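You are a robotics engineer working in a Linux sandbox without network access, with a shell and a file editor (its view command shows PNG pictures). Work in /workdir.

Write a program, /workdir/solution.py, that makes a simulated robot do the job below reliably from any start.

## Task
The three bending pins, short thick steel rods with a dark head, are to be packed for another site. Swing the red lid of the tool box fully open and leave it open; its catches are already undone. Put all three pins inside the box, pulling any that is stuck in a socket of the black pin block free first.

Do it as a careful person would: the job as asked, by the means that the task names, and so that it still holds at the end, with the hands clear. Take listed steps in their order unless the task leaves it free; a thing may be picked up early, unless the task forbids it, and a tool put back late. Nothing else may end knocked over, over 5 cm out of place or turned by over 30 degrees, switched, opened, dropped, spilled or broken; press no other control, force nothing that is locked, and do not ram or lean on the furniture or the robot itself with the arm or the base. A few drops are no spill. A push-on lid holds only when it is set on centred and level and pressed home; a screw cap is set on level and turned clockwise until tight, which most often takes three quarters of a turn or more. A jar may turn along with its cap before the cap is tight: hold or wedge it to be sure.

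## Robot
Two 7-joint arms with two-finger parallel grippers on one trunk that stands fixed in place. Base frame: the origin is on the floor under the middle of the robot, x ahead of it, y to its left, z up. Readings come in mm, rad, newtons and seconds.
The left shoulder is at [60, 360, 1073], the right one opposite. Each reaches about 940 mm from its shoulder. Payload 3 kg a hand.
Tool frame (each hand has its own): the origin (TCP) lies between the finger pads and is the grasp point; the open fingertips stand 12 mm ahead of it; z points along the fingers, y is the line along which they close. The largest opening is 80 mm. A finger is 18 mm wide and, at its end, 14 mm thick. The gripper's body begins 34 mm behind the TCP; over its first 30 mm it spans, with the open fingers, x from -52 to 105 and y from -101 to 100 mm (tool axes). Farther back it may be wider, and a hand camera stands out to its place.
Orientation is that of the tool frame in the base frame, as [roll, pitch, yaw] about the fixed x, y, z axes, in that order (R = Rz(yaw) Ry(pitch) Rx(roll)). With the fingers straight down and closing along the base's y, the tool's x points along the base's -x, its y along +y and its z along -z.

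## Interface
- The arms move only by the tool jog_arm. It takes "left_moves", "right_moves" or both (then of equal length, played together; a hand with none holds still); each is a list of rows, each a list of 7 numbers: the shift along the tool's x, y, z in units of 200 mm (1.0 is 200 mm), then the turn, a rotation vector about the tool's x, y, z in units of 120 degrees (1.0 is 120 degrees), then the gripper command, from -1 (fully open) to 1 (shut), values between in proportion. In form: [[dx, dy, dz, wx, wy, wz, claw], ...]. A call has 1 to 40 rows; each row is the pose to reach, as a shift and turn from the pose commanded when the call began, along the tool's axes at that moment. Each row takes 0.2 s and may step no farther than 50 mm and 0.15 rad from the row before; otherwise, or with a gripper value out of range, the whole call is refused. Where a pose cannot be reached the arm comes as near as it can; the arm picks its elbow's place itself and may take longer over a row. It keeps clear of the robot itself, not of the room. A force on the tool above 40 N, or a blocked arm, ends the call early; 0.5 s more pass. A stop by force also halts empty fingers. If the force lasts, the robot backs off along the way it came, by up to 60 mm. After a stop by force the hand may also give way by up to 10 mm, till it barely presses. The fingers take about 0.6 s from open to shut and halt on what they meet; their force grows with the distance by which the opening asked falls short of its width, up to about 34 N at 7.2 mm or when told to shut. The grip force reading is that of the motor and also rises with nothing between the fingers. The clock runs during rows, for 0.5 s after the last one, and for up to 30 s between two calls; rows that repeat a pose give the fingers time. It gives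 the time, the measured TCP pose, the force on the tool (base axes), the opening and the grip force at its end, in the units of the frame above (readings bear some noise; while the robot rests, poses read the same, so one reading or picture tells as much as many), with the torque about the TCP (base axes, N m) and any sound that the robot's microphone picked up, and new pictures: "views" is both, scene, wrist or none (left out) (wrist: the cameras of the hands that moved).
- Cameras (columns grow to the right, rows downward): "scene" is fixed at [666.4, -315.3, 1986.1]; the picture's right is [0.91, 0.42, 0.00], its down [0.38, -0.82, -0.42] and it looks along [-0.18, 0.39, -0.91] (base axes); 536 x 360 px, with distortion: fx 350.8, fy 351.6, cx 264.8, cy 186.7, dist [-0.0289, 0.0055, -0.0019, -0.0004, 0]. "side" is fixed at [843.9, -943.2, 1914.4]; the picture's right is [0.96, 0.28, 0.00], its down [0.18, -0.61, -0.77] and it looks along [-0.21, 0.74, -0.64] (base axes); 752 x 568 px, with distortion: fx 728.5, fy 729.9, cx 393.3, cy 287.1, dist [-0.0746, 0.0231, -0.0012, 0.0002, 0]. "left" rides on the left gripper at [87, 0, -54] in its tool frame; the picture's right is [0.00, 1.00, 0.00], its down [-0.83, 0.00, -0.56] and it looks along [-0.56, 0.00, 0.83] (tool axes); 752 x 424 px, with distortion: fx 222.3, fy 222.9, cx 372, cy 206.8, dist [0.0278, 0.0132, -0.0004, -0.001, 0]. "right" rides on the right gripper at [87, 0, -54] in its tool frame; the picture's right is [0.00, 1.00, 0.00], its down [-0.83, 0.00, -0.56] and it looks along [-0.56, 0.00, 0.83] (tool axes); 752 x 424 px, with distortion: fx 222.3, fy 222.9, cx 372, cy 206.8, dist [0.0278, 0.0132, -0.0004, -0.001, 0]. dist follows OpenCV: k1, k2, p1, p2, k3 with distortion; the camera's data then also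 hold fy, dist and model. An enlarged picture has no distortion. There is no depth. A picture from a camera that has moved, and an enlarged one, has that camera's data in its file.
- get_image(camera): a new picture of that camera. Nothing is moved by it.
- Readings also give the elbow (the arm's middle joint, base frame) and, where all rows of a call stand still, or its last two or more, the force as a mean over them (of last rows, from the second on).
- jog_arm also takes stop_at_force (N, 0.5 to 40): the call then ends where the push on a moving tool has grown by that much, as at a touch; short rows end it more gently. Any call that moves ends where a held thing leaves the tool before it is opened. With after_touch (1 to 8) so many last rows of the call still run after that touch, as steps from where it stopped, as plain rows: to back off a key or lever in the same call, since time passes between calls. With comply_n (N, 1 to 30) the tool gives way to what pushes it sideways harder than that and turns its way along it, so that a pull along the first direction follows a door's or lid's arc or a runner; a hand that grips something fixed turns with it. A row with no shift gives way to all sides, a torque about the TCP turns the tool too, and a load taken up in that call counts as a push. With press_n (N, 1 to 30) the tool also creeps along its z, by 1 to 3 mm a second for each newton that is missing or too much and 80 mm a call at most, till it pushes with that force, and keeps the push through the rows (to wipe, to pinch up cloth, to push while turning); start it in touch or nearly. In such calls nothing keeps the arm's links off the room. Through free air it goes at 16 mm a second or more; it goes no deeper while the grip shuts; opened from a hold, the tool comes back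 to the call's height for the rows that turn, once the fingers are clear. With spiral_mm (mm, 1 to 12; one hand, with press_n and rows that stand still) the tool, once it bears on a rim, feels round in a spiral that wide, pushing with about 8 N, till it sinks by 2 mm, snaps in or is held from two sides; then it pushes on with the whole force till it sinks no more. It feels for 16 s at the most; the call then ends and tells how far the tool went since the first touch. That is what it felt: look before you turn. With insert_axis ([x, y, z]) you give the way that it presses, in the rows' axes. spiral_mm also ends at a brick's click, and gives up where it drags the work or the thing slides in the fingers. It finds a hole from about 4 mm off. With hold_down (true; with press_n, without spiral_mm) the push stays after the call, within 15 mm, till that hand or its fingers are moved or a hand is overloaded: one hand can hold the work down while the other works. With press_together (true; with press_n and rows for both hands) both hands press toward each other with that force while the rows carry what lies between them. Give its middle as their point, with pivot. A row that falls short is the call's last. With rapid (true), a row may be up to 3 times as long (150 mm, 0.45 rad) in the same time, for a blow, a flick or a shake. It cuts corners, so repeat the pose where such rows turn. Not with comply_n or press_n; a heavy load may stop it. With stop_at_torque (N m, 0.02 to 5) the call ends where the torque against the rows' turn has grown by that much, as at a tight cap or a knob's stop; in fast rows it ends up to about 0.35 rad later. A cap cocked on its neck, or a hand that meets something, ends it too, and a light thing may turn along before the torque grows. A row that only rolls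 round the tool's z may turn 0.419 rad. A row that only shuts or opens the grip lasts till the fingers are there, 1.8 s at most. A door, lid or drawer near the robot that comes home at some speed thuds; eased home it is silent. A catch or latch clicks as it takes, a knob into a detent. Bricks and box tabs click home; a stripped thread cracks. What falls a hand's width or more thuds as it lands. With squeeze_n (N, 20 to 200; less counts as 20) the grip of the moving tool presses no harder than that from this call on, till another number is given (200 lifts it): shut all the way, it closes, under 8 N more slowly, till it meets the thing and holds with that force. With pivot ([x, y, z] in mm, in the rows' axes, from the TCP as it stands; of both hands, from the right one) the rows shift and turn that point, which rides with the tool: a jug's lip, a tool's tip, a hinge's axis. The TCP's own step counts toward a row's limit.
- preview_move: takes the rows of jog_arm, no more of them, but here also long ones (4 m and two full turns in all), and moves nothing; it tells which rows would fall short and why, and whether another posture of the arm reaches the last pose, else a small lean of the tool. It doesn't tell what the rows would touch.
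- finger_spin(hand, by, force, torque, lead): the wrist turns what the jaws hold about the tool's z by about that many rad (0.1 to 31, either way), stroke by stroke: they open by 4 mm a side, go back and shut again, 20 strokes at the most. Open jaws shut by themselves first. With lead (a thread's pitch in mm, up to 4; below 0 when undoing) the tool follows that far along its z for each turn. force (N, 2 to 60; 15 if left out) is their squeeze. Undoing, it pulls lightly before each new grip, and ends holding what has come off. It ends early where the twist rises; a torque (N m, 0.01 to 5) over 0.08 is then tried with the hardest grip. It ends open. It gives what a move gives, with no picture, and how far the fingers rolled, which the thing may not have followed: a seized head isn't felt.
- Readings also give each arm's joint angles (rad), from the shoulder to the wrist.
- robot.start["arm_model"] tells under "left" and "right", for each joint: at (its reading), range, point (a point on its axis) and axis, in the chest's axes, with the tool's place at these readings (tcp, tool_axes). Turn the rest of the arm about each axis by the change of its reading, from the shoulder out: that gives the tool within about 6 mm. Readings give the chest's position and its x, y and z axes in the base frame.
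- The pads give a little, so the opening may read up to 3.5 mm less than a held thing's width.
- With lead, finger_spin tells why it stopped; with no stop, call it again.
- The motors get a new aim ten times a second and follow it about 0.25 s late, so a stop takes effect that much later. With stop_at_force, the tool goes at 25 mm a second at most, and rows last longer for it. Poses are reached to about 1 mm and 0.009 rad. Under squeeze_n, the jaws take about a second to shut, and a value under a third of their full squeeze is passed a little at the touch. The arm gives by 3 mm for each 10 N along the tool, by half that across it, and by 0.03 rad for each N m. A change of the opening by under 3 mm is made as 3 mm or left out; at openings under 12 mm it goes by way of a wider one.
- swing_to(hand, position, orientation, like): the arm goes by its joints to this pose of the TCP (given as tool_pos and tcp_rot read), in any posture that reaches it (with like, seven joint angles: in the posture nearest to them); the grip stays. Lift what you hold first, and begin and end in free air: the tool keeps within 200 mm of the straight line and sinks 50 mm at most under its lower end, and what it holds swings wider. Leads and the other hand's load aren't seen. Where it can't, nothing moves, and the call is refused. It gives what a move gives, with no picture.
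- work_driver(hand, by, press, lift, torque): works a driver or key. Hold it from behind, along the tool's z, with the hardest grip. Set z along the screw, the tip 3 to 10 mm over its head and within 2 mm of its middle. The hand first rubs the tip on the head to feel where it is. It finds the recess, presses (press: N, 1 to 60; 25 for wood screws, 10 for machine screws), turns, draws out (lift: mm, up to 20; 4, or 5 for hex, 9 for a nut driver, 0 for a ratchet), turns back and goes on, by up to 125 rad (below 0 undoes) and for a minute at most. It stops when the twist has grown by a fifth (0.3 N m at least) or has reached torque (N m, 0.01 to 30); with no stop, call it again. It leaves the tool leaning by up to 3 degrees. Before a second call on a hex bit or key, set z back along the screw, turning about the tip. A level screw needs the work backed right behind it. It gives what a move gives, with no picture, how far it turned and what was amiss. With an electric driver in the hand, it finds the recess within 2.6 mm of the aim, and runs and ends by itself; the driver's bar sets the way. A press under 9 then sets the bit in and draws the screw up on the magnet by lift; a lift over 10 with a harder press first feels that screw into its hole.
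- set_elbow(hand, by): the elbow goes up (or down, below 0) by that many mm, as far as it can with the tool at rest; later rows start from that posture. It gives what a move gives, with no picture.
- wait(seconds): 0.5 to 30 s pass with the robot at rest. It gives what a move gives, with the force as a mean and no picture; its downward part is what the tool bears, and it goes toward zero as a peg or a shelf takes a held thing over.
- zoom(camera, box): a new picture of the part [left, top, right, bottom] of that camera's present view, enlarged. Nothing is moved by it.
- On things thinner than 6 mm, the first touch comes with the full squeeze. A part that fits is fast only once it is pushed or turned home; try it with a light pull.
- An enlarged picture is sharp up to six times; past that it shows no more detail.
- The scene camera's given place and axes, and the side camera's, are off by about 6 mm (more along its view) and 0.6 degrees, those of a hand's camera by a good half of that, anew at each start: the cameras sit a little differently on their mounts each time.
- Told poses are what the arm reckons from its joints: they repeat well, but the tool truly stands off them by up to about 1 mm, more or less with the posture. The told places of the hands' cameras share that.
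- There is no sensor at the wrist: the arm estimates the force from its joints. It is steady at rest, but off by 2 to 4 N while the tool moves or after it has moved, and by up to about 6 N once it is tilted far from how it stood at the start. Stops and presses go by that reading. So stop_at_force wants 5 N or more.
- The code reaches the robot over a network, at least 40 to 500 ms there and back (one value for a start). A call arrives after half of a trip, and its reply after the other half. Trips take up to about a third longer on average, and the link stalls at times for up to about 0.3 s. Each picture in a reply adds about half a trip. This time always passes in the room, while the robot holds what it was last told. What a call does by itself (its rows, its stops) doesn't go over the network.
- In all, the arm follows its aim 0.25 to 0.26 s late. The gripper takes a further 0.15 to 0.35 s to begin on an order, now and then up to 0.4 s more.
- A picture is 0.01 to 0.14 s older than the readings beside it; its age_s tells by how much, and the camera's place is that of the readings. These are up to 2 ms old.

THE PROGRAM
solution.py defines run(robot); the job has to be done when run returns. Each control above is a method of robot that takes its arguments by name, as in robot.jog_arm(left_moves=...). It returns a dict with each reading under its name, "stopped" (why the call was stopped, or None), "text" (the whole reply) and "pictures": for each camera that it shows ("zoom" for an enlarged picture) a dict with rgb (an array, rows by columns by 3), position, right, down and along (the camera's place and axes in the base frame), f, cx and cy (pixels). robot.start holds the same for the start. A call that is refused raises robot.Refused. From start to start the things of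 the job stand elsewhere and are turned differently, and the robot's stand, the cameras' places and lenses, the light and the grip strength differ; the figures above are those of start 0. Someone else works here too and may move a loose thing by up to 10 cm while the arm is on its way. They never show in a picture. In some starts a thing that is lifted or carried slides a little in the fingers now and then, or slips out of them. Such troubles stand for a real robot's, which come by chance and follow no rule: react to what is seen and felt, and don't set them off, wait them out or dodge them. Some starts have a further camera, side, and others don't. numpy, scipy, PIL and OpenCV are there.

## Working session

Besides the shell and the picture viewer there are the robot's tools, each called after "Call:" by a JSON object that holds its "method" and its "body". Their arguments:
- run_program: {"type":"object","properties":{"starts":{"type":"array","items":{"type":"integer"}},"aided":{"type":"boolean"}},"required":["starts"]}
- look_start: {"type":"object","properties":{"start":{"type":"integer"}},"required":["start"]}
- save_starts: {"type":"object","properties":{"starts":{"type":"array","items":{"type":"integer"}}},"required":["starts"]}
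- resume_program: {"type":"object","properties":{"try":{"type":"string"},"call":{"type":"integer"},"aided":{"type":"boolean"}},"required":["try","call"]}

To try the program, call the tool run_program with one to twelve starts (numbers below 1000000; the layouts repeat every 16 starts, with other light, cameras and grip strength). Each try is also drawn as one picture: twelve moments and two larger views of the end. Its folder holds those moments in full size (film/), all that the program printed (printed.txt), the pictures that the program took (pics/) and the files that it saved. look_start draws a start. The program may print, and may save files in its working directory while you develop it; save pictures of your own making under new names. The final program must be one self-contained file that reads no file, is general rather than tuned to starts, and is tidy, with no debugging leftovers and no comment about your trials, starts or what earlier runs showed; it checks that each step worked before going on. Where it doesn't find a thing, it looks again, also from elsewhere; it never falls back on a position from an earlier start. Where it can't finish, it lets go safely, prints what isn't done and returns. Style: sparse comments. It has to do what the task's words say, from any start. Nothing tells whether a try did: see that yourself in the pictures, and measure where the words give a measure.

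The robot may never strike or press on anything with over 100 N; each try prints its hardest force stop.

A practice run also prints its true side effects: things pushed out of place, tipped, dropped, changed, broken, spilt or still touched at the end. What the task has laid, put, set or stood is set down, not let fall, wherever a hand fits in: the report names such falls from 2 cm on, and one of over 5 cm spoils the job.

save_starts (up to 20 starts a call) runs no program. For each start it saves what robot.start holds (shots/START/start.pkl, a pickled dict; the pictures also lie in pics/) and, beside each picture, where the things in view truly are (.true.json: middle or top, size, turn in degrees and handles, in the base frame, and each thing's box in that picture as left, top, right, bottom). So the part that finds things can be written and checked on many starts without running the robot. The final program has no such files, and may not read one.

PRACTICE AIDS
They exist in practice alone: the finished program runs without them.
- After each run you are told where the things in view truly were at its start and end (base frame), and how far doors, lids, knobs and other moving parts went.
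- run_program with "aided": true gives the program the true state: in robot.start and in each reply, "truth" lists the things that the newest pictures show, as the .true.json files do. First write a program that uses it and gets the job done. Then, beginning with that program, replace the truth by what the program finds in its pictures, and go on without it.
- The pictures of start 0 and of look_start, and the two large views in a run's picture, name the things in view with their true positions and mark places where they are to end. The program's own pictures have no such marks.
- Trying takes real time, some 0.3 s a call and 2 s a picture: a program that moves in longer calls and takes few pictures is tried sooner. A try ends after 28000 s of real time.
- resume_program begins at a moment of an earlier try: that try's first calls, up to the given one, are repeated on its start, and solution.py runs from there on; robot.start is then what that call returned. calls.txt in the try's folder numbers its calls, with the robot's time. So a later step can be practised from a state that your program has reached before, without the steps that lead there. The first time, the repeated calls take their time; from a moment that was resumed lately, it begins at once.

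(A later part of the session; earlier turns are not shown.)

```bash
cd /workdir/dev; cat p4b_find.py
```

```text
class TopView:
    """What several pictures show of one level, on a grid. Patterns are rows of look, weight and area."""
    STEP = 3.0

    def __init__(self, views, centre, half, screens=(), yaw=0.0):
        x, y = np.meshgrid(*[np.arange(-h, h + 1, self.STEP) for h in half], indexing="ij")
        self.points, self.yaw = centre + np.stack([x, y, 0 * x], -1) @ turn(Z, yaw).T, yaw
        self.views, self.weights, self.layers = views, [], {}
        for view in views:
            seen = view.project(self.points)[1] & (first_hit(view.place, self.points, screens) > 1)
            distance = np.linalg.norm(self.points - view.place, axis=-1)
            self.weights.append(seen * ((view.place[2] - centre[2]) / distance) ** 3 * 400 / distance)
        self.known = sum(self.weights) > 0

    def layer(self, name):
        """The mean look in each cell, and a half where no picture shows it."""
        if name not in self.layers:
            total = sum(view.sample(name, self.points)[0] * w for view, w in zip(self.views, self.weights))
            self.layers[name] = ((total + 5e-7) / (sum(self.weights) + 1e-6)).astype(np.float32)
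        return self.layers[name]

    def search(self, pattern, angles, count, apart):
        """The best places for a pattern: score, point and heading."""
        x, y = np.mgrid[-36:37, -36:37] * self.STEP
        best, bearing = np.full(self.known.shape, -np.inf), np.zeros(self.known.shape)
        for angle in angles:
            along, across = x * np.cos(angle) + y * np.sin(angle), np.abs(y * np.cos(angle) - x * np.sin(angle))
            kernels = {}
            for name, weight, start, end, inner, outer in pattern:
                area = ramp(np.minimum(along - start, end - along), -1.5, 1.5) * (across >= inner) \
                    * ramp(outer - across, -1.5, 1.5)
                kernels[name] = kernels.get(name, 0) + weight * area / area.sum()
            score = sum(cv2.filter2D(self.layer(name) - 0.5, -1, kernel, borderType=cv2.BORDER_CONSTANT)
                        for name, kernel in kernels.items())
            bearing[score > best] = angle
            best = np.maximum(best, score)
        found = []
        for _ in range(count):
            cell = np.unravel_index(best.argmax(), best.shape)
            found.append((best[cell], self.points[cell], self.yaw + bearing[cell]))
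            offset = (self.points - self.points[cell]) @ turn(Z, found[-1][2])
            best[(np.abs(offset[..., :2]) < apart).all(-1)] = -np.inf
        return found


BLOCK_PATTERN = [("dark", 1, -68, 68, 0, 20), ("wood", 0.6, -75, 75, 45, 60),
                 ("wood", 0.2, 88, 104, 0, 25), ("wood", 0.2, -104, -88, 0, 25)]
PIN_PATTERN = [("wood", -1, -40, 54, 0, 6), ("wood", 1, -55, 55, 14, 22), ("wood", 0.3, 64, 74, 0, 8),
               ("dark", 0.8, -55, -44, 0, 8), ("dark", -0.3, -35, 54, 0, 6)]
PACKED_PATTERN = [("light", 1, -46, 46, 0, 7), ("light", -1, -46, 46, 12, 19)]
BENCH_MIDDLE, BENCH_HALF = np.array([650.0, 0.0, 0.0]), (400, 750)
LOW_CLUTTER = 40.0


def mean_look(views, name, points, screens=()):
    """The mean look of the points in each picture that shows most of them."""
    looks = []
    for view in views:
        values, seen = view.sample(name, points)
        seen &= first_hit(view.place, points, screens) > 1
        if seen.mean() > 0.6:
            looks.append(values[seen].mean())
    return looks


def large_patches(mask, share):
    """The patches of a mask that have at least this share of the largest one's area."""
    labels, _ = ndimage.label(mask)
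    areas = np.bincount(labels[mask], minlength=1)
    return mask & (areas[labels] >= share * areas.max())


def best_fit(fits):
    return max(fits, key=lambda item: item[1], default=(None, 0))


def tab_evidence(views, box):
    """Above 0 where the pictures show a tab at this lid's front, below 0 where they show none."""
    x, y = np.meshgrid(np.arange(109, 124, 2.0), [-70, -60, -50, -24, -8, 8, 24, 50, 60, 70])
    points = box.on_lid(np.stack([x, y, 0 * x + TAB[2]], -1))
    total = 0.0
    for view in views:
        red, seen = view.sample("red", points)
        front, _, height = box.local(view.place) - TAB
        if seen.all() and -0.1 * height < front < 2 * height:
            total += (red[3:7].mean(0) - red[np.r_[:3, 7:10]].mean(0)).max() - 0.25
    return total


def facing_right_way(views, box):
    if box.lid:
        return box
    return max(box, box.moved(np.zeros(3), Z * np.pi), key=lambda way: tab_evidence(views, way))


def spot_box(views, bench):
    """The box, shut or open, from the largest red patch; None if no lid fits it."""
    found = []
    for lid in (0.0, LID_OPEN):
        middle = Box(np.zeros(3), 0.0, lid).on_lid(Z * (LID_TOP - 15))
        top = TopView(views, BENCH_MIDDLE + Z * (bench + middle[2]), BENCH_HALF)
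        patch = top.points[large_patches(top.layer("red") > 0.6, 1.0)]
        if len(patch) < 100:
            continue
        centre, (length, width), angle = cv2.minAreaRect(patch[:, :2].astype(np.float32))
        for yaw in (angle + 90 * (length > width) + np.array([0, 180])) * DEG:
            origin = np.array([*centre, bench]) - heading(yaw) * middle[0]
            found.append(fit(views, Box(origin, yaw, lid), 60))
    box, share = best_fit(found)
    if box and len(views) > 1:
        lifted, better = fit(views, box, 50, (X, Y, Z))
        if abs(lifted.origin[2] - bench) > 10 and better > share + 0.15:
            box, share = lifted, better
    return facing_right_way(views, box) if share > 0.45 else None


def raised_lid_angle(view, box):
    def support(angle):
        contrasts, seen = view.contrasts("red", *view.outline(replace(box, lid=angle).on_lid(LID_SHAPE), 10), 2, 1.2)
        return contrasts.max(1).sum() / max(seen.sum(), 1)

    angle = max(np.arange(85, 111, 2.5) * DEG, key=support)
    return angle if angle < LID_OPEN - 6 * DEG else LID_OPEN


def refind_box(view, guess):
    """The box near where it was, with its lid at any angle; None if the picture doesn't bear that out."""
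    box, share = fit([view], guess, 30)
    if share < 0.72:
        angles = [*np.arange(0, 96, 5) * DEG, LID_OPEN]
        others = [fit([view], replace(guess, lid=angle), 12) for angle in angles]
        box, share = best_fit([(box, share), fit([view], guess, 110)] + others)
    if box.lid > LID_UPRIGHT:
        box = replace(box, lid=raised_lid_angle(view, box))
    return facing_right_way([view], box) if share > 0.6 else None


def spot_block(views, box):
    screens = box.screens()
    top = TopView(views, BENCH_MIDDLE + Z * (box.origin[2] + 12), BENCH_HALF, screens)
    found = []
    for score, place, yaw in top.search(BLOCK_PATTERN, np.arange(0, 180, 10) * DEG, 4, 60):
        block, share = fit(views, Block(place - Z * 12, yaw), 20, screens=screens)
        found.append((block, score + 2 * share))
    block, score = best_fit(found)
    return block if score > 1.3 else None


def is_standing(views, pin, screens):
    """Every picture is dark where the head would be, and most show steel just over the socket."""
    head = mean_look(views, "dark", rod(pin.at(3), pin.at(HEAD_LENGTH - 3), 5), screens)
    shaft = mean_look(views, "dark", rod(pin.at(60), pin.at(72), 4), screens)
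    return min(head, default=0) > 0.65 and np.median(shaft or 0) < 0.85


def standing_pins(views, box, block):
    pins = [Pin(socket + Z * (BLOCK_PLATE + PIN_LENGTH), -Z) for socket in block.sockets()]
    return [pin for pin in pins if is_standing(views, pin, box.screens())]


def lying_pins(views, screens, centre, half):
    """Steel rods with a dark end on the wood, the clearest first."""
    found = []
    for score, place, yaw in TopView(views, centre, half, screens).search(
            PIN_PATTERN, np.arange(0, 360, 7.5) * DEG, 7, (70, 16)):
        if score > 1:
            pin, share = fit(views, Pin(place - heading(yaw) * PIN_LENGTH / 2, heading(yaw)), 8, screens=screens)
            red = mean_look(views, "red", rod(pin.at(60), pin.at(PIN_LENGTH - 5), 4), screens)
            if share > 0.55 and score + share > 1.85 and min(red, default=0) < 0.4:
                found.append((score + share, pin))
    return distinct([pin for _, pin in sorted(found, key=lambda item: -item[0])])


def packed_pins(views, box):
    """Bright streaks on the dark floor of the box."""
    top = TopView(views, box.on_body(Z * (FLOOR + 14)), np.array(BOX_HALF) - WALL - 3, box.solids(), box.yaw)
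    top.layers["light"] = np.where(top.known, top.layer("light") - np.median(top.layer("light")) + 0.5, 0.5)
    streaks = top.search(PACKED_PATTERN, np.arange(0, 180, 5) * DEG, PINS, (85, 15))
    return distinct([Pin(place - heading(yaw) * PIN_LENGTH / 2 - Z * 3, heading(yaw))
                     for score, place, yaw in streaks if score > 0.56])


def distinct(pins):
    return [pin for k, pin in enumerate(pins)
            if all(distance_to(pin.middle, other.solids()) > 3 for other in pins[:k])]


@dataclass
class Socketed:
    """A standing pin together with its block, whose long edges steady the fit."""
    pin: Pin
    block: Block

    @property
    def middle(self):
        return self.pin.middle

    @property
    def yaw(self):
        return self.block.yaw

    def moved(self, shift, spin):
        return Socketed(self.pin.moved(shift, spin), self.block.moved(shift, spin))

    def edges(self, view):
        return [*self.pin.edges(view), *self.block.edges(view)]


def refind_pin(view, pin, box, block):
    """The pin as seen from close by, or None."""
    screens = box.screens()
    if pin.upright:
        found, share = fit([view], Socketed(pin, block), 10, turns=(), screens=screens)
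        return found.pin if share > 0.3 and is_standing([view], found.pin, screens) else None
    near = lying_pins([view], screens + (block.solids() if block else []), pin.middle, (170, 170))
    return min(near, key=lambda other: np.linalg.norm(other.middle - pin.middle), default=None)


class Worktop:
    """The front edge of the bench, its bare spots, and the other things that lie on it."""

    def __init__(self, views, box, things):
        solids = [part for thing in things if thing for part in thing.solids()]
        top = TopView(views, BENCH_MIDDLE + Z * box.origin[2], BENCH_HALF, box.screens() + solids)
        wood = (top.layer("wood") > 0.75) | (distance_to(top.points, solids) < 20)
        wood = large_patches(ndimage.binary_closing(wood, iterations=3), 0.2)
        self.edge = np.median(top.points[wood.argmax(0), 0, 0][wood.any(0)])
        bare = (ndimage.distance_transform_edt(wood) * top.STEP > 75) & (self.margin(top.points) > 90)
        self.spots = top.points[::10, ::10][bare[::10, ::10]]
        clutter = ~wood & top.known & (self.margin(top.points) > 15) & (distance_to(top.points, box.screens()) > 30)
        self.corner, self.to_clutter = top.points[0, 0], ndimage.distance_transform_edt(~clutter) * top.STEP

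    def margin(self, points):
        return points[..., 0] - self.edge

    def clearance(self, points):
        x, y, z = np.moveaxis(points - self.corner, -1, 0)
        beside = ndimage.map_coordinates(self.to_clutter, np.array([x, y]) / TopView.STEP, order=0, mode="nearest")
        return np.hypot(beside, np.maximum(z - LOW_CLUTTER, 0))
```

```bash
cd /workdir/dev; cat p3_arm.py p5_job.py
```

```text
class Arm:
    """Moves one arm, and knows its latest readings and how it holds a pin."""

    def __init__(self, job, side):
        self.job, self.robot, self.side = job, job.robot, side
        self.chain = Chain(self.robot.start, side)
        self.camera = HandCamera(self.robot.start["pictures"][side])
        self.aim, self.claw = self.pose, -1.0
        self.grip, self.parked = None, False

    def reading(self, name):
        return np.array(self.job.reply[f"{self.side}_{name}"], float)

    @property
    def pose(self):
        return self.reading("tool_pos"), Rotation.from_euler("xyz", self.reading("tcp_rot")).as_matrix()

    @property
    def posture(self):
        return self.reading("joint angles")

    @property
    def opening(self):
        return float(self.reading("opening"))

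    def view(self, reply=None):
        reply = reply or self.robot.get_image(camera=self.side)
        return self.camera.view(reply["pictures"][self.side], self.pose, self.opening)

    def is_at(self, pose, distance, angle=0.08):
        place, frame = self.pose
        return (np.linalg.norm(place - pose[0]) < distance
                and Rotation.from_matrix(frame.T @ pose[1]).magnitude() < angle)

    def arrived(self, reply, pose):
        self.job.reply = reply
        there = not reply["stopped"] and self.is_at(pose, 10)
        self.aim = pose if there else self.pose
        if self.grip and not is_pin_wide(self.opening):
            self.grip = None
            self.job.note_lost_pin(self.pose[0])
        return there

    def jog(self, poses, step=25.0, **options):
        """Goes through the poses in straight lines; tells whether it got to the last one."""
        path, last = [], self.aim
        for pose in poses:
            angle = Rotation.from_matrix(last[1].T @ pose[1]).magnitude()
            n = int(max(np.linalg.norm(pose[0] - last[0]) / step, angle / min(0.12, step / 100))) + 1
            path += [blend(last, pose, (k + 1) / n) for k in range(n)]
            last = pose
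        for first in range(0, len(path), 40):
            part = path[first:first + 40]
            place, frame = self.aim
            rows = [[*((p - place) @ frame / 200).tolist(),
                     *(Rotation.from_matrix(frame.T @ R).as_rotvec() / (120 * DEG)).tolist(), self.claw]
                    for p, R in part]
            if not self.arrived(self.robot.jog_arm(**{f"{self.side}_moves": rows}, **options), part[-1]):
                return False
        return True

    def set_fingers(self, opening, **options):
        self.claw = float(np.clip(1 - opening / 40, -1, 1))
        self.jog([self.aim] * 5, **options)

    def swing(self, posture):
        """Goes by the joints, or else by the same poses in rows; tells whether it got there."""
        poses = list(zip(*self.chain.forward(np.linspace(self.posture, posture, 7)[1:])))
        place, frame = poses[-1]
        try:
            reply = self.robot.swing_to(hand=self.side, position=place.tolist(), like=posture.tolist(),
                                        orientation=Rotation.from_matrix(frame).as_euler("xyz").tolist())
        except self.robot.Refused:
            return self.jog(poses)
        return self.arrived(reply, poses[-1])

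    def route(self, goal, room, hazard, rng):
        """Short hops to the goal along the least risky clear way, by two raised corners if need be."""
        chain, now, n = self.chain, self.posture, 500
        hand = chain.hand_spheres(self.opening, self.grip.load() if self.grip else ())
        share = np.sort(rng.choice([0, 0, 0.25, 0.5, 0.75, 1, 1], (n, 2)), axis=1)
        corners = now + (goal - now) * share.reshape(-1, 1)
        place, frame = chain.forward(corners)
        size = np.repeat(np.linspace(0, 1, n) ** 0.7, 2)[:, None]
        place += rng.uniform([-240, -170, 0], [140, 170, 330], (2 * n, 3)) * size
        place[:, 2] = np.maximum(place[:, 2], np.repeat(room.bench + rng.uniform(-300, 480, n), 2))
        corners = chain.solve(corners, place, frame, 12)[0].reshape(n, 2, 7)
        corners[0] = now, goal
        ways = np.concatenate([np.tile(now, (n, 1, 1)), corners, np.tile(goal, (n, 1, 1))], axis=1)
        legs = (np.abs(np.diff(ways, axis=1)) * JOINT_WEIGHTS).max(2)
        coarse = np.linspace(ways[:, :-1], ways[:, 1:], 11, axis=2)[:, :, 1::2]
        risks = hazard(chain.forward(coarse.reshape(-1, 7))[0]).reshape(n, 3, -1).mean(2)
        order = np.argsort((risks * (legs + 0.2 * (legs > 0.004))).sum(1))
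        ends = room.clearance(chain, np.array([now, goal]), hand)
        slack = min(0.05, chain.joint_room(now[None])[0] - 0.01)

        def is_clear(postures, wanted):
            from_ends = np.abs(postures[:, None] - [now, goal]).max(2)
            needed = np.minimum(wanted, (ends - 1 + 40 * from_ends).min(1))
            return (chain.joint_room(postures) > slack).all() and \
                (room.clearance(chain, postures, hand) >= needed).all()

        for wanted in (14, 6):
            for k in order:
                if is_clear(coarse[k].reshape(-1, 7), wanted):
                    hops = [hop for a, b, leg in zip(ways[k], ways[k, 1:], legs[k]) if leg > 0.004
                            for hop in np.linspace(a, b, int(leg / 0.55) + 2)[1:]]
                    if all(is_clear(np.linspace(a, b, 13), wanted) for a, b in zip([now] + hops, hops)):
                        return hops
        return None


SURVEY = [(620, -330, 180), (600, -60, 180), (640, -200, -90), (560, 200, 180), (560, -520, 180), (560, 450, 180)]
TRUNK = solid([-90, 0, 1200], [110, 45, 500])
CLUTTER_HEIGHT = 270.0
BOX_SHIFT = 28.0


class Job:
    def __init__(self, robot):
        self.robot, self.reply = robot, robot.start
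        self.rng = np.random.default_rng(1)
        self.arms = [Arm(self, "right"), Arm(self, "left")]
        self.overviews = [arm.view(robot.start) for arm in self.arms]
        self.box = self.block = self.worktop = self.handovers = self.box_home = None
        self.loose, self.packed = [], []
        self.failed_picks, self.failed_lays, self.lost_at = [], [], []
        self.stock_taken = self.searched = self.box_shifted = False
        self.swings = self.relays = 0

    @property
    def bench(self):
        return self.box.origin[2] if self.box else BENCH

    @property
    def holder(self):
        return next((arm for arm in self.arms if arm.grip), None)

    def other(self, arm):
        return self.arms[1 - self.arms.index(arm)]

    # Getting about

    def room(self, arm, box=None, without=(), alone=False):
        """Whatever stands behind the job's things counts as a wall."""
        things = [box or self.box, self.block] + [pin for pin in self.loose if pin not in without]
        solids = [part for thing in things if thing for part in thing.solids()]
        farthest = max([650] + [centre[0] + np.abs(axes[0]) @ half for centre, axes, half in solids])
        back = max(farthest + 30, self.block.origin[0] + 120) if self.block else farthest + 120
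        solids += [TRUNK, solid([back + 500, 0, self.bench], [500, 2000, CLUTTER_HEIGHT]),
                   solid([back + 540, 0, 1200], [500, 2000, 1000])]
        other = self.other(arm)
        centres, radii = other.chain.spheres(other.posture[None], other.chain.hand_spheres(80)[0])
        return Room(self.bench, solids, (centres[0] + Z * 5000 * alone, radii), self.worktop)

    def hazard(self, places):
        """An empty hand keeps high over the clutter; a pin is carried low and over the bench."""
        height = places[:, 2] - self.bench
        if not self.holder:
            return 1 + 3 * ramp(height, 260, 120)
        x, y, _ = self.box.local(places).T
        over_lid = ramp(np.maximum(np.abs(x + 170) - 70, np.abs(y) - BOX_HALF[1]), 50, 0)
        off_bench = ramp(self.worktop.margin(places), 110, 10) * ~self.box.covers(places)
        return 1 + height / 150 + 3 * over_lid + 15 * off_bench

    def plans(self, arm, options, rooms, opening, **how):
        if not options:
            return []
        return best_plans(arm.chain, options, rooms, arm.chain.hand_spheres(opening), self.rng, arm.posture, **how)

    def travel(self, arm, plans):
        """Swings to the first posture of the best plan that has a clear way, and gives that plan."""
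        room, grip = self.room(arm), arm.grip
        for plan in plans:
            hops = arm.route(plan.postures[0], room, self.hazard, self.rng)
            if hops is None:
                continue
            arm.parked = False
            for hop in hops:
                there = arm.swing(hop)
                if grip:
                    self.check_hold(arm)
                if not there:
                    raise Trouble(f"the {arm.side} arm was stopped on its way")
            return plan
        raise Trouble(f"the {arm.side} arm has no clear way")

    def park(self, arm):
        if not arm.parked:
            place = np.array([280.0, -470.0 * arm.chain.mirror, 1380.0])
            options = [(0, [(place, hand_frame(yaw * DEG))], None) for yaw in range(0, 360, 45)]
            self.travel(arm, self.plans(arm, options, self.room(arm), 80))
            arm.parked = True

    def look(self, target, yaws, distance):
        options = look_options(target, yaws, distance)
        arms = sorted(self.arms, key=lambda arm: np.linalg.norm(arm.chain.point[0] - target) + 120 * arm.parked)
        for arm in [self.holder] if self.holder else arms:
            if self.plans(arm, options, self.room(arm, alone=True), 80):
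                self.park(self.other(arm))
                self.travel(arm, self.plans(arm, options, self.room(arm), 80))
                if not arm.grip and arm.opening < 75:
                    arm.set_fingers(80)
                return arm.view()
        raise Trouble("no arm can look there")

    def look_at_box(self, from_behind=False):
        box = self.box
        yaws = [(abs(k) * 0.1, box.yaw + np.pi * from_behind + k * DEG) for k in (0, -25, 25, -50, 50)]
        yaws += [(cost + 12, yaw + np.pi) for cost, yaw in yaws]
        if box.lid:
            return self.look(box.on_body([-20, 0, RIM]), yaws, 360)
        return self.look(box.on_body([20, 0, LID_TOP]), yaws, 280)

    def look_over_bench(self, places):
        """Gives a picture of each place that an arm can look at."""
        for x, y, yaw in places:
            yaws = [(abs(k) * 0.15, (yaw + k) * DEG) for k in (0, -20, 20, -45, 45)]
            try:
                yield self.look(np.array([x, y, self.bench]), yaws, 430)
            except Trouble as trouble:
                print("Skipping a look:", trouble)

    # Finding things

    def place_box(self, box):
        if self.box:
            self.packed = [Pin(box.on_body(self.box.local(pin.top)), box.axes @ self.box.axes.T @ pin.way)
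                           for pin in self.packed]
            if np.linalg.norm(box.origin - self.box.origin) > 15:
                self.handovers = None
        self.box = box

    def find_box(self):
        """Gives a near picture of the box; searches the bench if it is not where it was."""
        self.box = self.box or spot_box(self.overviews, self.bench)
        if self.box and not self.block:
            self.block = spot_block(self.overviews, self.box)
        elsewhere = self.look_over_bench(SURVEY[::-1])
        for _ in SURVEY:
            box = None
            if self.box:
                view = self.look_at_box()
                if box := refind_box(view, self.box):
                    self.place_box(box)
                    return view
                box = spot_box([view], self.bench)
            if not box and (view := next(elsewhere, None)):
                box = spot_box([view], self.bench)
            if box:
                self.place_box(box)
        raise Trouble("the tool box was not found")

    def take_stock(self):
        view = self.find_box()
        if not self.worktop:
            self.overviews.append(view)
        if self.box.lid > LID_UPRIGHT and not self.holder:
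            seen = packed_pins([view], self.box)
            if len(seen) < len(self.packed):
                seen = max(seen, packed_pins([self.look_at_box(from_behind=True)], self.box), key=len)
            self.packed = seen
        self.stock_taken = True

    def find_pins(self):
        views = []
        places = [(*place[:2], yaw) for place in self.lost_at for yaw in (180, -90, 90)]
        for view in self.look_over_bench(places + SURVEY):
            views.append(view)
            if len(views) >= 2:
                self.loose = self.pins_seen(views)
                if len(self.loose) + len(self.packed) >= PINS:
                    break
        if not self.worktop:
            self.worktop = Worktop(self.overviews + views, self.box, self.loose + [self.block])
        self.lost_at, self.searched = [], True

    def pins_seen(self, views):
        if not self.worktop or not self.block:
            self.block = spot_block(views, self.box) or self.block
        standing = standing_pins(views, self.box, self.block) if self.block else []
        screens = self.box.screens() + [part for thing in [self.block] + standing if thing for part in thing.solids()]
        lying = lying_pins(views, screens, BENCH_MIDDLE + Z * (self.bench + LYING_HEIGHT), BENCH_HALF)
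        return standing + [pin for pin in lying if not self.block or pin.middle[0] < self.block.origin[0] + 110]

    def note_lost_pin(self, place):
        self.lost_at = [place]
        self.stock_taken = self.searched = False

    # The lid

    def lid_plans(self, arm, **how):
        angles = [self.box.lid, *np.linspace(self.box.lid, LID_OPEN, 9), LID_OPEN]
        rooms = [self.room(arm, replace(self.box, lid=angle), **how) for angle in angles]
        return self.plans(arm, lid_options(self.box), rooms, 80, with_fingers=False, tries=24)

    def open_lid(self):
        arm = max(self.arms, key=lambda one: best_score(self.lid_plans(one, alone=True)))
        self.park(self.other(arm))
        plan = self.travel(arm, self.lid_plans(arm))
        self.stock_taken = False
        if not self.swings:
            self.box_home = self.box.origin
        try:
            if arm.opening < 78:
                arm.set_fingers(80)
            swing = self.reach_for_tab(arm, plan.note)
            arm.set_fingers(0, squeeze_n=20)
            self.swing_lid(arm, swing)
            self.box = replace(self.box, lid=LID_OPEN)
            self.swings += 1
        finally:
            arm.set_fingers(80)
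            arm.jog([backed_off(arm.aim, 40 if self.box.lid == LID_OPEN else 90)])

    def reach_for_tab(self, arm, leans):
        for stops in ([60], [30, 0]):
            box, share = fit([arm.view()], self.box, 12, turns=())
            if share < 0.35 or np.linalg.norm(box.origin - self.box.origin) > 10:
                raise Trouble("the tab is not where it was")
            self.box = box
            swing = lid_swing(box, *leans, 36)
            if not arm.jog([backed_off(swing[0], distance) for distance in stops], 10, stop_at_force=10):
                raise Trouble("the hand met something on its way to the tab")
        return swing

    def swing_lid(self, arm, swing):
        """If the hand is stopped before the lid stands upright, it eases the lid back."""
        for first in range(1, len(swing), 7):
            if abs(arm.opening - 2 * TAB_HALF[1]) > 5:
                raise Trouble("the tab is not in the fingers")
            if not arm.jog(swing[first:first + 7], 13, stop_at_force=18):
                reached = np.argmin([np.linalg.norm(place - arm.aim[0]) for place, _ in swing])
                if np.interp(reached, [0, len(swing) - 1], [self.box.lid, LID_OPEN]) > LID_UPRIGHT:
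                    return
                arm.jog(swing[reached::-1], 13, stop_at_force=18)
                raise Trouble("the lid did not follow")

    def make_room_for_lid(self):
        """The lid rests on something behind the box, so the box is slid forward a little."""
        options = wall_options(self.box, self.box_home + heading(self.box.yaw) * BOX_SHIFT - self.box.origin)

        def plans(arm, **how):
            return self.plans(arm, options, self.room(arm, **how), APPROACH_OPENING, with_fingers=False)

        arm = max(self.arms, key=lambda one: best_score(plans(one, alone=True)))
        self.park(self.other(arm))
        poses = self.travel(arm, plans(arm)).poses
        arm.set_fingers(APPROACH_OPENING)
        self.stock_taken = False
        try:
            if not arm.jog(poses[1:2], 10, stop_at_force=10):
                raise Trouble("the hand met something on its way to the box's wall")
            arm.set_fingers(0, squeeze_n=200)
            if not 0.5 < arm.opening < 12:
                raise Trouble("the fingers missed the box's wall")
            self.box_shifted = True
            arm.jog(poses[2:3], 5, stop_at_force=35)
            self.box = self.box.moved((arm.aim[0] - poses[1][0]) * [1, 1, 0], np.zeros(3))
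        finally:
            arm.set_fingers(APPROACH_OPENING)
            arm.jog([raised(arm.aim, 60)])

    # The pins

    def check_hold(self, arm):
        if not arm.grip:
            raise Trouble("the pin slipped out of the fingers")

    def pick_plans(self, arm, pin, **how):
        return self.plans(arm, pick_options(pin), self.room(arm, without=[pin], **how), APPROACH_OPENING)

    def box_plans(self, arm, grip, **how):
        options = box_options(self.box, grip, self.packed + self.failed_lays, arm.chain.point[0])
        return self.plans(arm, options, self.room(arm, **how), RELEASE_OPENING, tries=8)

    def free_spots(self, pins):
        """Bare wood in front of the block, away from the box and from these pins."""
        taken = self.box.screens() + [part for thing in pins + [self.block] if thing for part in thing.solids()]
        spots = self.worktop.spots[distance_to(self.worktop.spots + Z * 20, taken) > 75]
        return spots[spots[:, 0] < (self.block.origin[0] - 40 if self.block else np.inf)]

    def rate_handovers(self):
        """How well the arm that best reaches into the box could take a pin at each spot and yaw."""
        packer = max(self.arms, key=lambda arm: best_score(self.box_plans(arm, LEVEL_GRIP, alone=True)))
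        options = []
        for spot, yaw in product(self.free_spots([]), YAWS):
            pin = bench_option(0, spot, yaw * DEG, LEVEL_GRIP)[2]
            for pitch in PITCHES:
                cost, poses, _ = lying_option(pin, False, pitch, 0, LEVEL_GRIP.reach)
                options.append((cost, poses[:3], (*spot[:2], yaw % 180)))
        room = self.room(packer, without=self.loose, alone=True)
        plans = self.plans(packer, options, room, APPROACH_OPENING, tries=4, keep=None)
        return {plan.note: plan.score for plan in plans[::-1]}

    def relay_plans(self, arm, grip, without):
        """Places on the bench from which the pin can be taken to the box."""
        self.handovers = self.handovers or self.rate_handovers()
        others = [pin for pin in self.loose + self.failed_lays if pin not in without]
        options = [bench_option(8 * ramp(self.worktop.margin(spot), 200, 80) - score, spot, yaw * DEG, grip)
                   for spot, yaw in product(self.free_spots(others), YAWS)
                   if (score := self.handovers.get((*spot[:2], yaw % 180))) is not None]
        return self.plans(arm, options, self.room(arm, without=without, alone=True), RELEASE_OPENING, tries=6)

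    def lay_plans(self, arm, grip, without=(), **how):
        """Into the box if there is room to spare, else onto the bench to be gripped anew."""
        lays = self.box_plans(arm, grip, **how)
        yield from (plan for plan in lays if self.relays > 1 or plan.gap > 7 and crowding(plan.note, self.packed) < 5)
        yield from self.relay_plans(arm, grip, without)
        yield from lays

    def choose_pin(self):
        """The arm and the pin that are easiest, best without a hand-over by way of the bench."""
        choices = []
        for arm in self.arms:
            picks = []
            for pin in self.loose:
                failures = sum(tried is arm and np.linalg.norm(place - pin.middle) < 20
                               for tried, place in self.failed_picks)
                picks += [(plan.score - 80 * failures, plan.note, pin)
                          for plan in self.pick_plans(arm, pin, alone=True)[:1]]
            for score, grip, pin in sorted(picks, key=lambda pick: -pick[0]):
                if lay := next(self.lay_plans(arm, grip, [pin], alone=True), None):
                    choices.append((score + 100 * self.box.covers(lay.note.middle), arm, pin))
                    break
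        if not choices:
            raise Trouble("no pin can be taken to the box")
        return max(choices, key=lambda choice: choice[0])[1:]

    def pick(self, arm, pin):
        self.failed_picks.append((arm, pin.middle))
        self.park(self.other(arm))
        plan = self.travel(arm, self.pick_plans(arm, pin))
        arm.set_fingers(APPROACH_OPENING)
        self.loose.remove(pin)
        poses, self.searched = plan.poses, False
        try:
            for stage in (1, 2):
                poses = self.aim_at_pin(arm, pin, plan)
                if not arm.jog(poses[1:stage + 1], 10, stop_at_force=12) and not arm.is_at(poses[2], 5):
                    raise Trouble("the hand met something on its way to the pin")
            arm.set_fingers(0, squeeze_n=200)
            if not is_pin_wide(arm.opening):
                raise Trouble("the fingers missed the pin")
            arm.grip = plan.note
            self.pull_free(arm, poses[2:])
        except Trouble:
            arm.grip = None
            arm.set_fingers(APPROACH_OPENING)
            arm.jog([poses[1], poses[0]] if arm.is_at(poses[2], 30) else [poses[0]])
            raise
        self.failed_picks.pop()

    def aim_at_pin(self, arm, pin, plan):
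        """The plan's poses, put right by a picture from close by."""
        seen = refind_pin(arm.view(), pin, self.box, self.block)
        if seen is None or any(np.linalg.norm(seen.middle - other.middle) < 20 for other in self.loose):
            raise Trouble("the pin is not where it was")
        shift, sine = seen.middle - pin.middle, np.cross(pin.way, seen.way)[2] * np.sign(pin.way @ seen.way)
        if np.linalg.norm(np.cross(shift, pin.way)) > 14 or np.linalg.norm(shift) > 25 or abs(sine) > 0.17:
            self.loose.append(seen)
            raise Trouble("the pin has been moved")
        spin = turn(Z, sine)
        return [(seen.middle + spin @ (place - pin.middle), spin @ frame) for place, frame in plan.poses]

    def pull_free(self, arm, poses):
        """Lifts the pin straight up, and twists it to and fro if it sticks."""
        for twist in (0, 10, -10, 15, -15):
            way = [(place, turn(Z, twist * DEG) @ frame) for place, frame in poses[1:]]
            if twist:
                arm.jog([(arm.aim[0] + Z * 4, way[0][1])], 4)
            arm.jog([pose for pose in way if pose[0][2] > arm.aim[0][2]], 6, stop_at_force=34)
            self.check_hold(arm)
            if arm.is_at(way[-1], 9):
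                return
        arm.jog([poses[0]], 6, stop_at_force=15)
        raise Trouble("the pin did not come free")

    def lay(self, arm, plans):
        plan = self.travel(arm, plans)
        in_box = self.box.covers(plan.note.middle)
        if in_box:
            view = arm.view()
            box, share = best_fit([fit([view], self.box, reach) for reach in (12, 110)])
            if share < 0.45 or np.linalg.norm(box.origin - self.box.origin) > 12:
                self.stock_taken = False
                raise Trouble("the box is not where it was")
        try:
            down = arm.jog(plan.poses[1:], 8, stop_at_force=25)
            self.check_hold(arm)
            if not down and not arm.is_at(plan.poses[-1], 16, 0.3):
                self.failed_lays.append(plan.note)
                raise Trouble("the pin met something on its way down")
            arm.grip = None
            arm.set_fingers(RELEASE_OPENING + 4 * (arm.opening > 22))
        finally:
            arm.jog([raised(arm.aim, plan.poses[0][0][2] - arm.aim[0][2])], 15)
        self.failed_lays, self.relays = [], 0 if in_box else self.relays + 1
        self.check_laid(arm.view(), plan.note, in_box)

    def check_laid(self, view, pin, in_box):
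        if not in_box:
            self.loose.append(refind_pin(view, pin, self.box, self.block) or pin)
            return
        near = [seen for seen in packed_pins([view], self.box) if np.linalg.norm(seen.middle - pin.middle) < 30]
        self.packed.append(pin)
        self.stock_taken = bool(near and self.loose)

    # The whole

    def next_step(self):
        """Does what is due; gives False when nothing is left that could be done."""
        if not self.stock_taken:
            self.take_stock()
        elif self.holder:
            self.lay(self.holder, self.lay_plans(self.holder, self.holder.grip))
        elif len(self.loose) + len(self.packed) < PINS and not self.searched:
            self.find_pins()
        elif LID_UPRIGHT < self.box.lid < LID_OPEN and self.swings and not self.box_shifted:
            self.make_room_for_lid()
        elif self.box.lid < (LID_OPEN if self.swings < 2 else LID_UPRIGHT):
            self.open_lid()
        elif self.loose:
            self.pick(*self.choose_pin())
        else:
            return False
        return True

    def let_go(self, arm):
        options = [bench_option(np.linalg.norm(spot - arm.aim[0]) * 0.05, spot, yaw * DEG, arm.grip)
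                   for spot, yaw in product(self.free_spots(self.loose + self.failed_lays), YAWS)]
        self.lay(arm, self.plans(arm, options, self.room(arm), RELEASE_OPENING, tries=4))

    def attempt(self, step, *arguments):
        """Gives the step's result, or None if it ran into trouble."""
        try:
            return step(*arguments)
        except (Trouble, self.robot.Refused) as trouble:
            print("Trouble:", trouble)
            return None

    def do(self):
        setbacks = 0
        for _ in range(70):
            going = self.attempt(self.next_step)
            setbacks += going is None
            if going is False or setbacks >= 16:
                break
        for _ in range(3):
            if self.holder:
                self.attempt(self.let_go, self.holder)
        for arm in self.arms * 2:
            if not arm.grip:
                self.attempt(self.park, arm)
        self.report()

    def report(self):
        undone = []
        if not self.box or self.box.lid < LID_OPEN:
            undone.append("the lid is not fully open")
        if len(self.packed) < PINS:
            undone.append(f"only {len(self.packed)} of the {PINS} pins are in the box")
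        if not all(arm.parked for arm in self.arms):
            undone.append("the hands are not clear")
        print("Not done: " + "; ".join(undone) if undone else "Done: the lid is open and the pins are in the box")


def run(robot):
    Job(robot).do()
```

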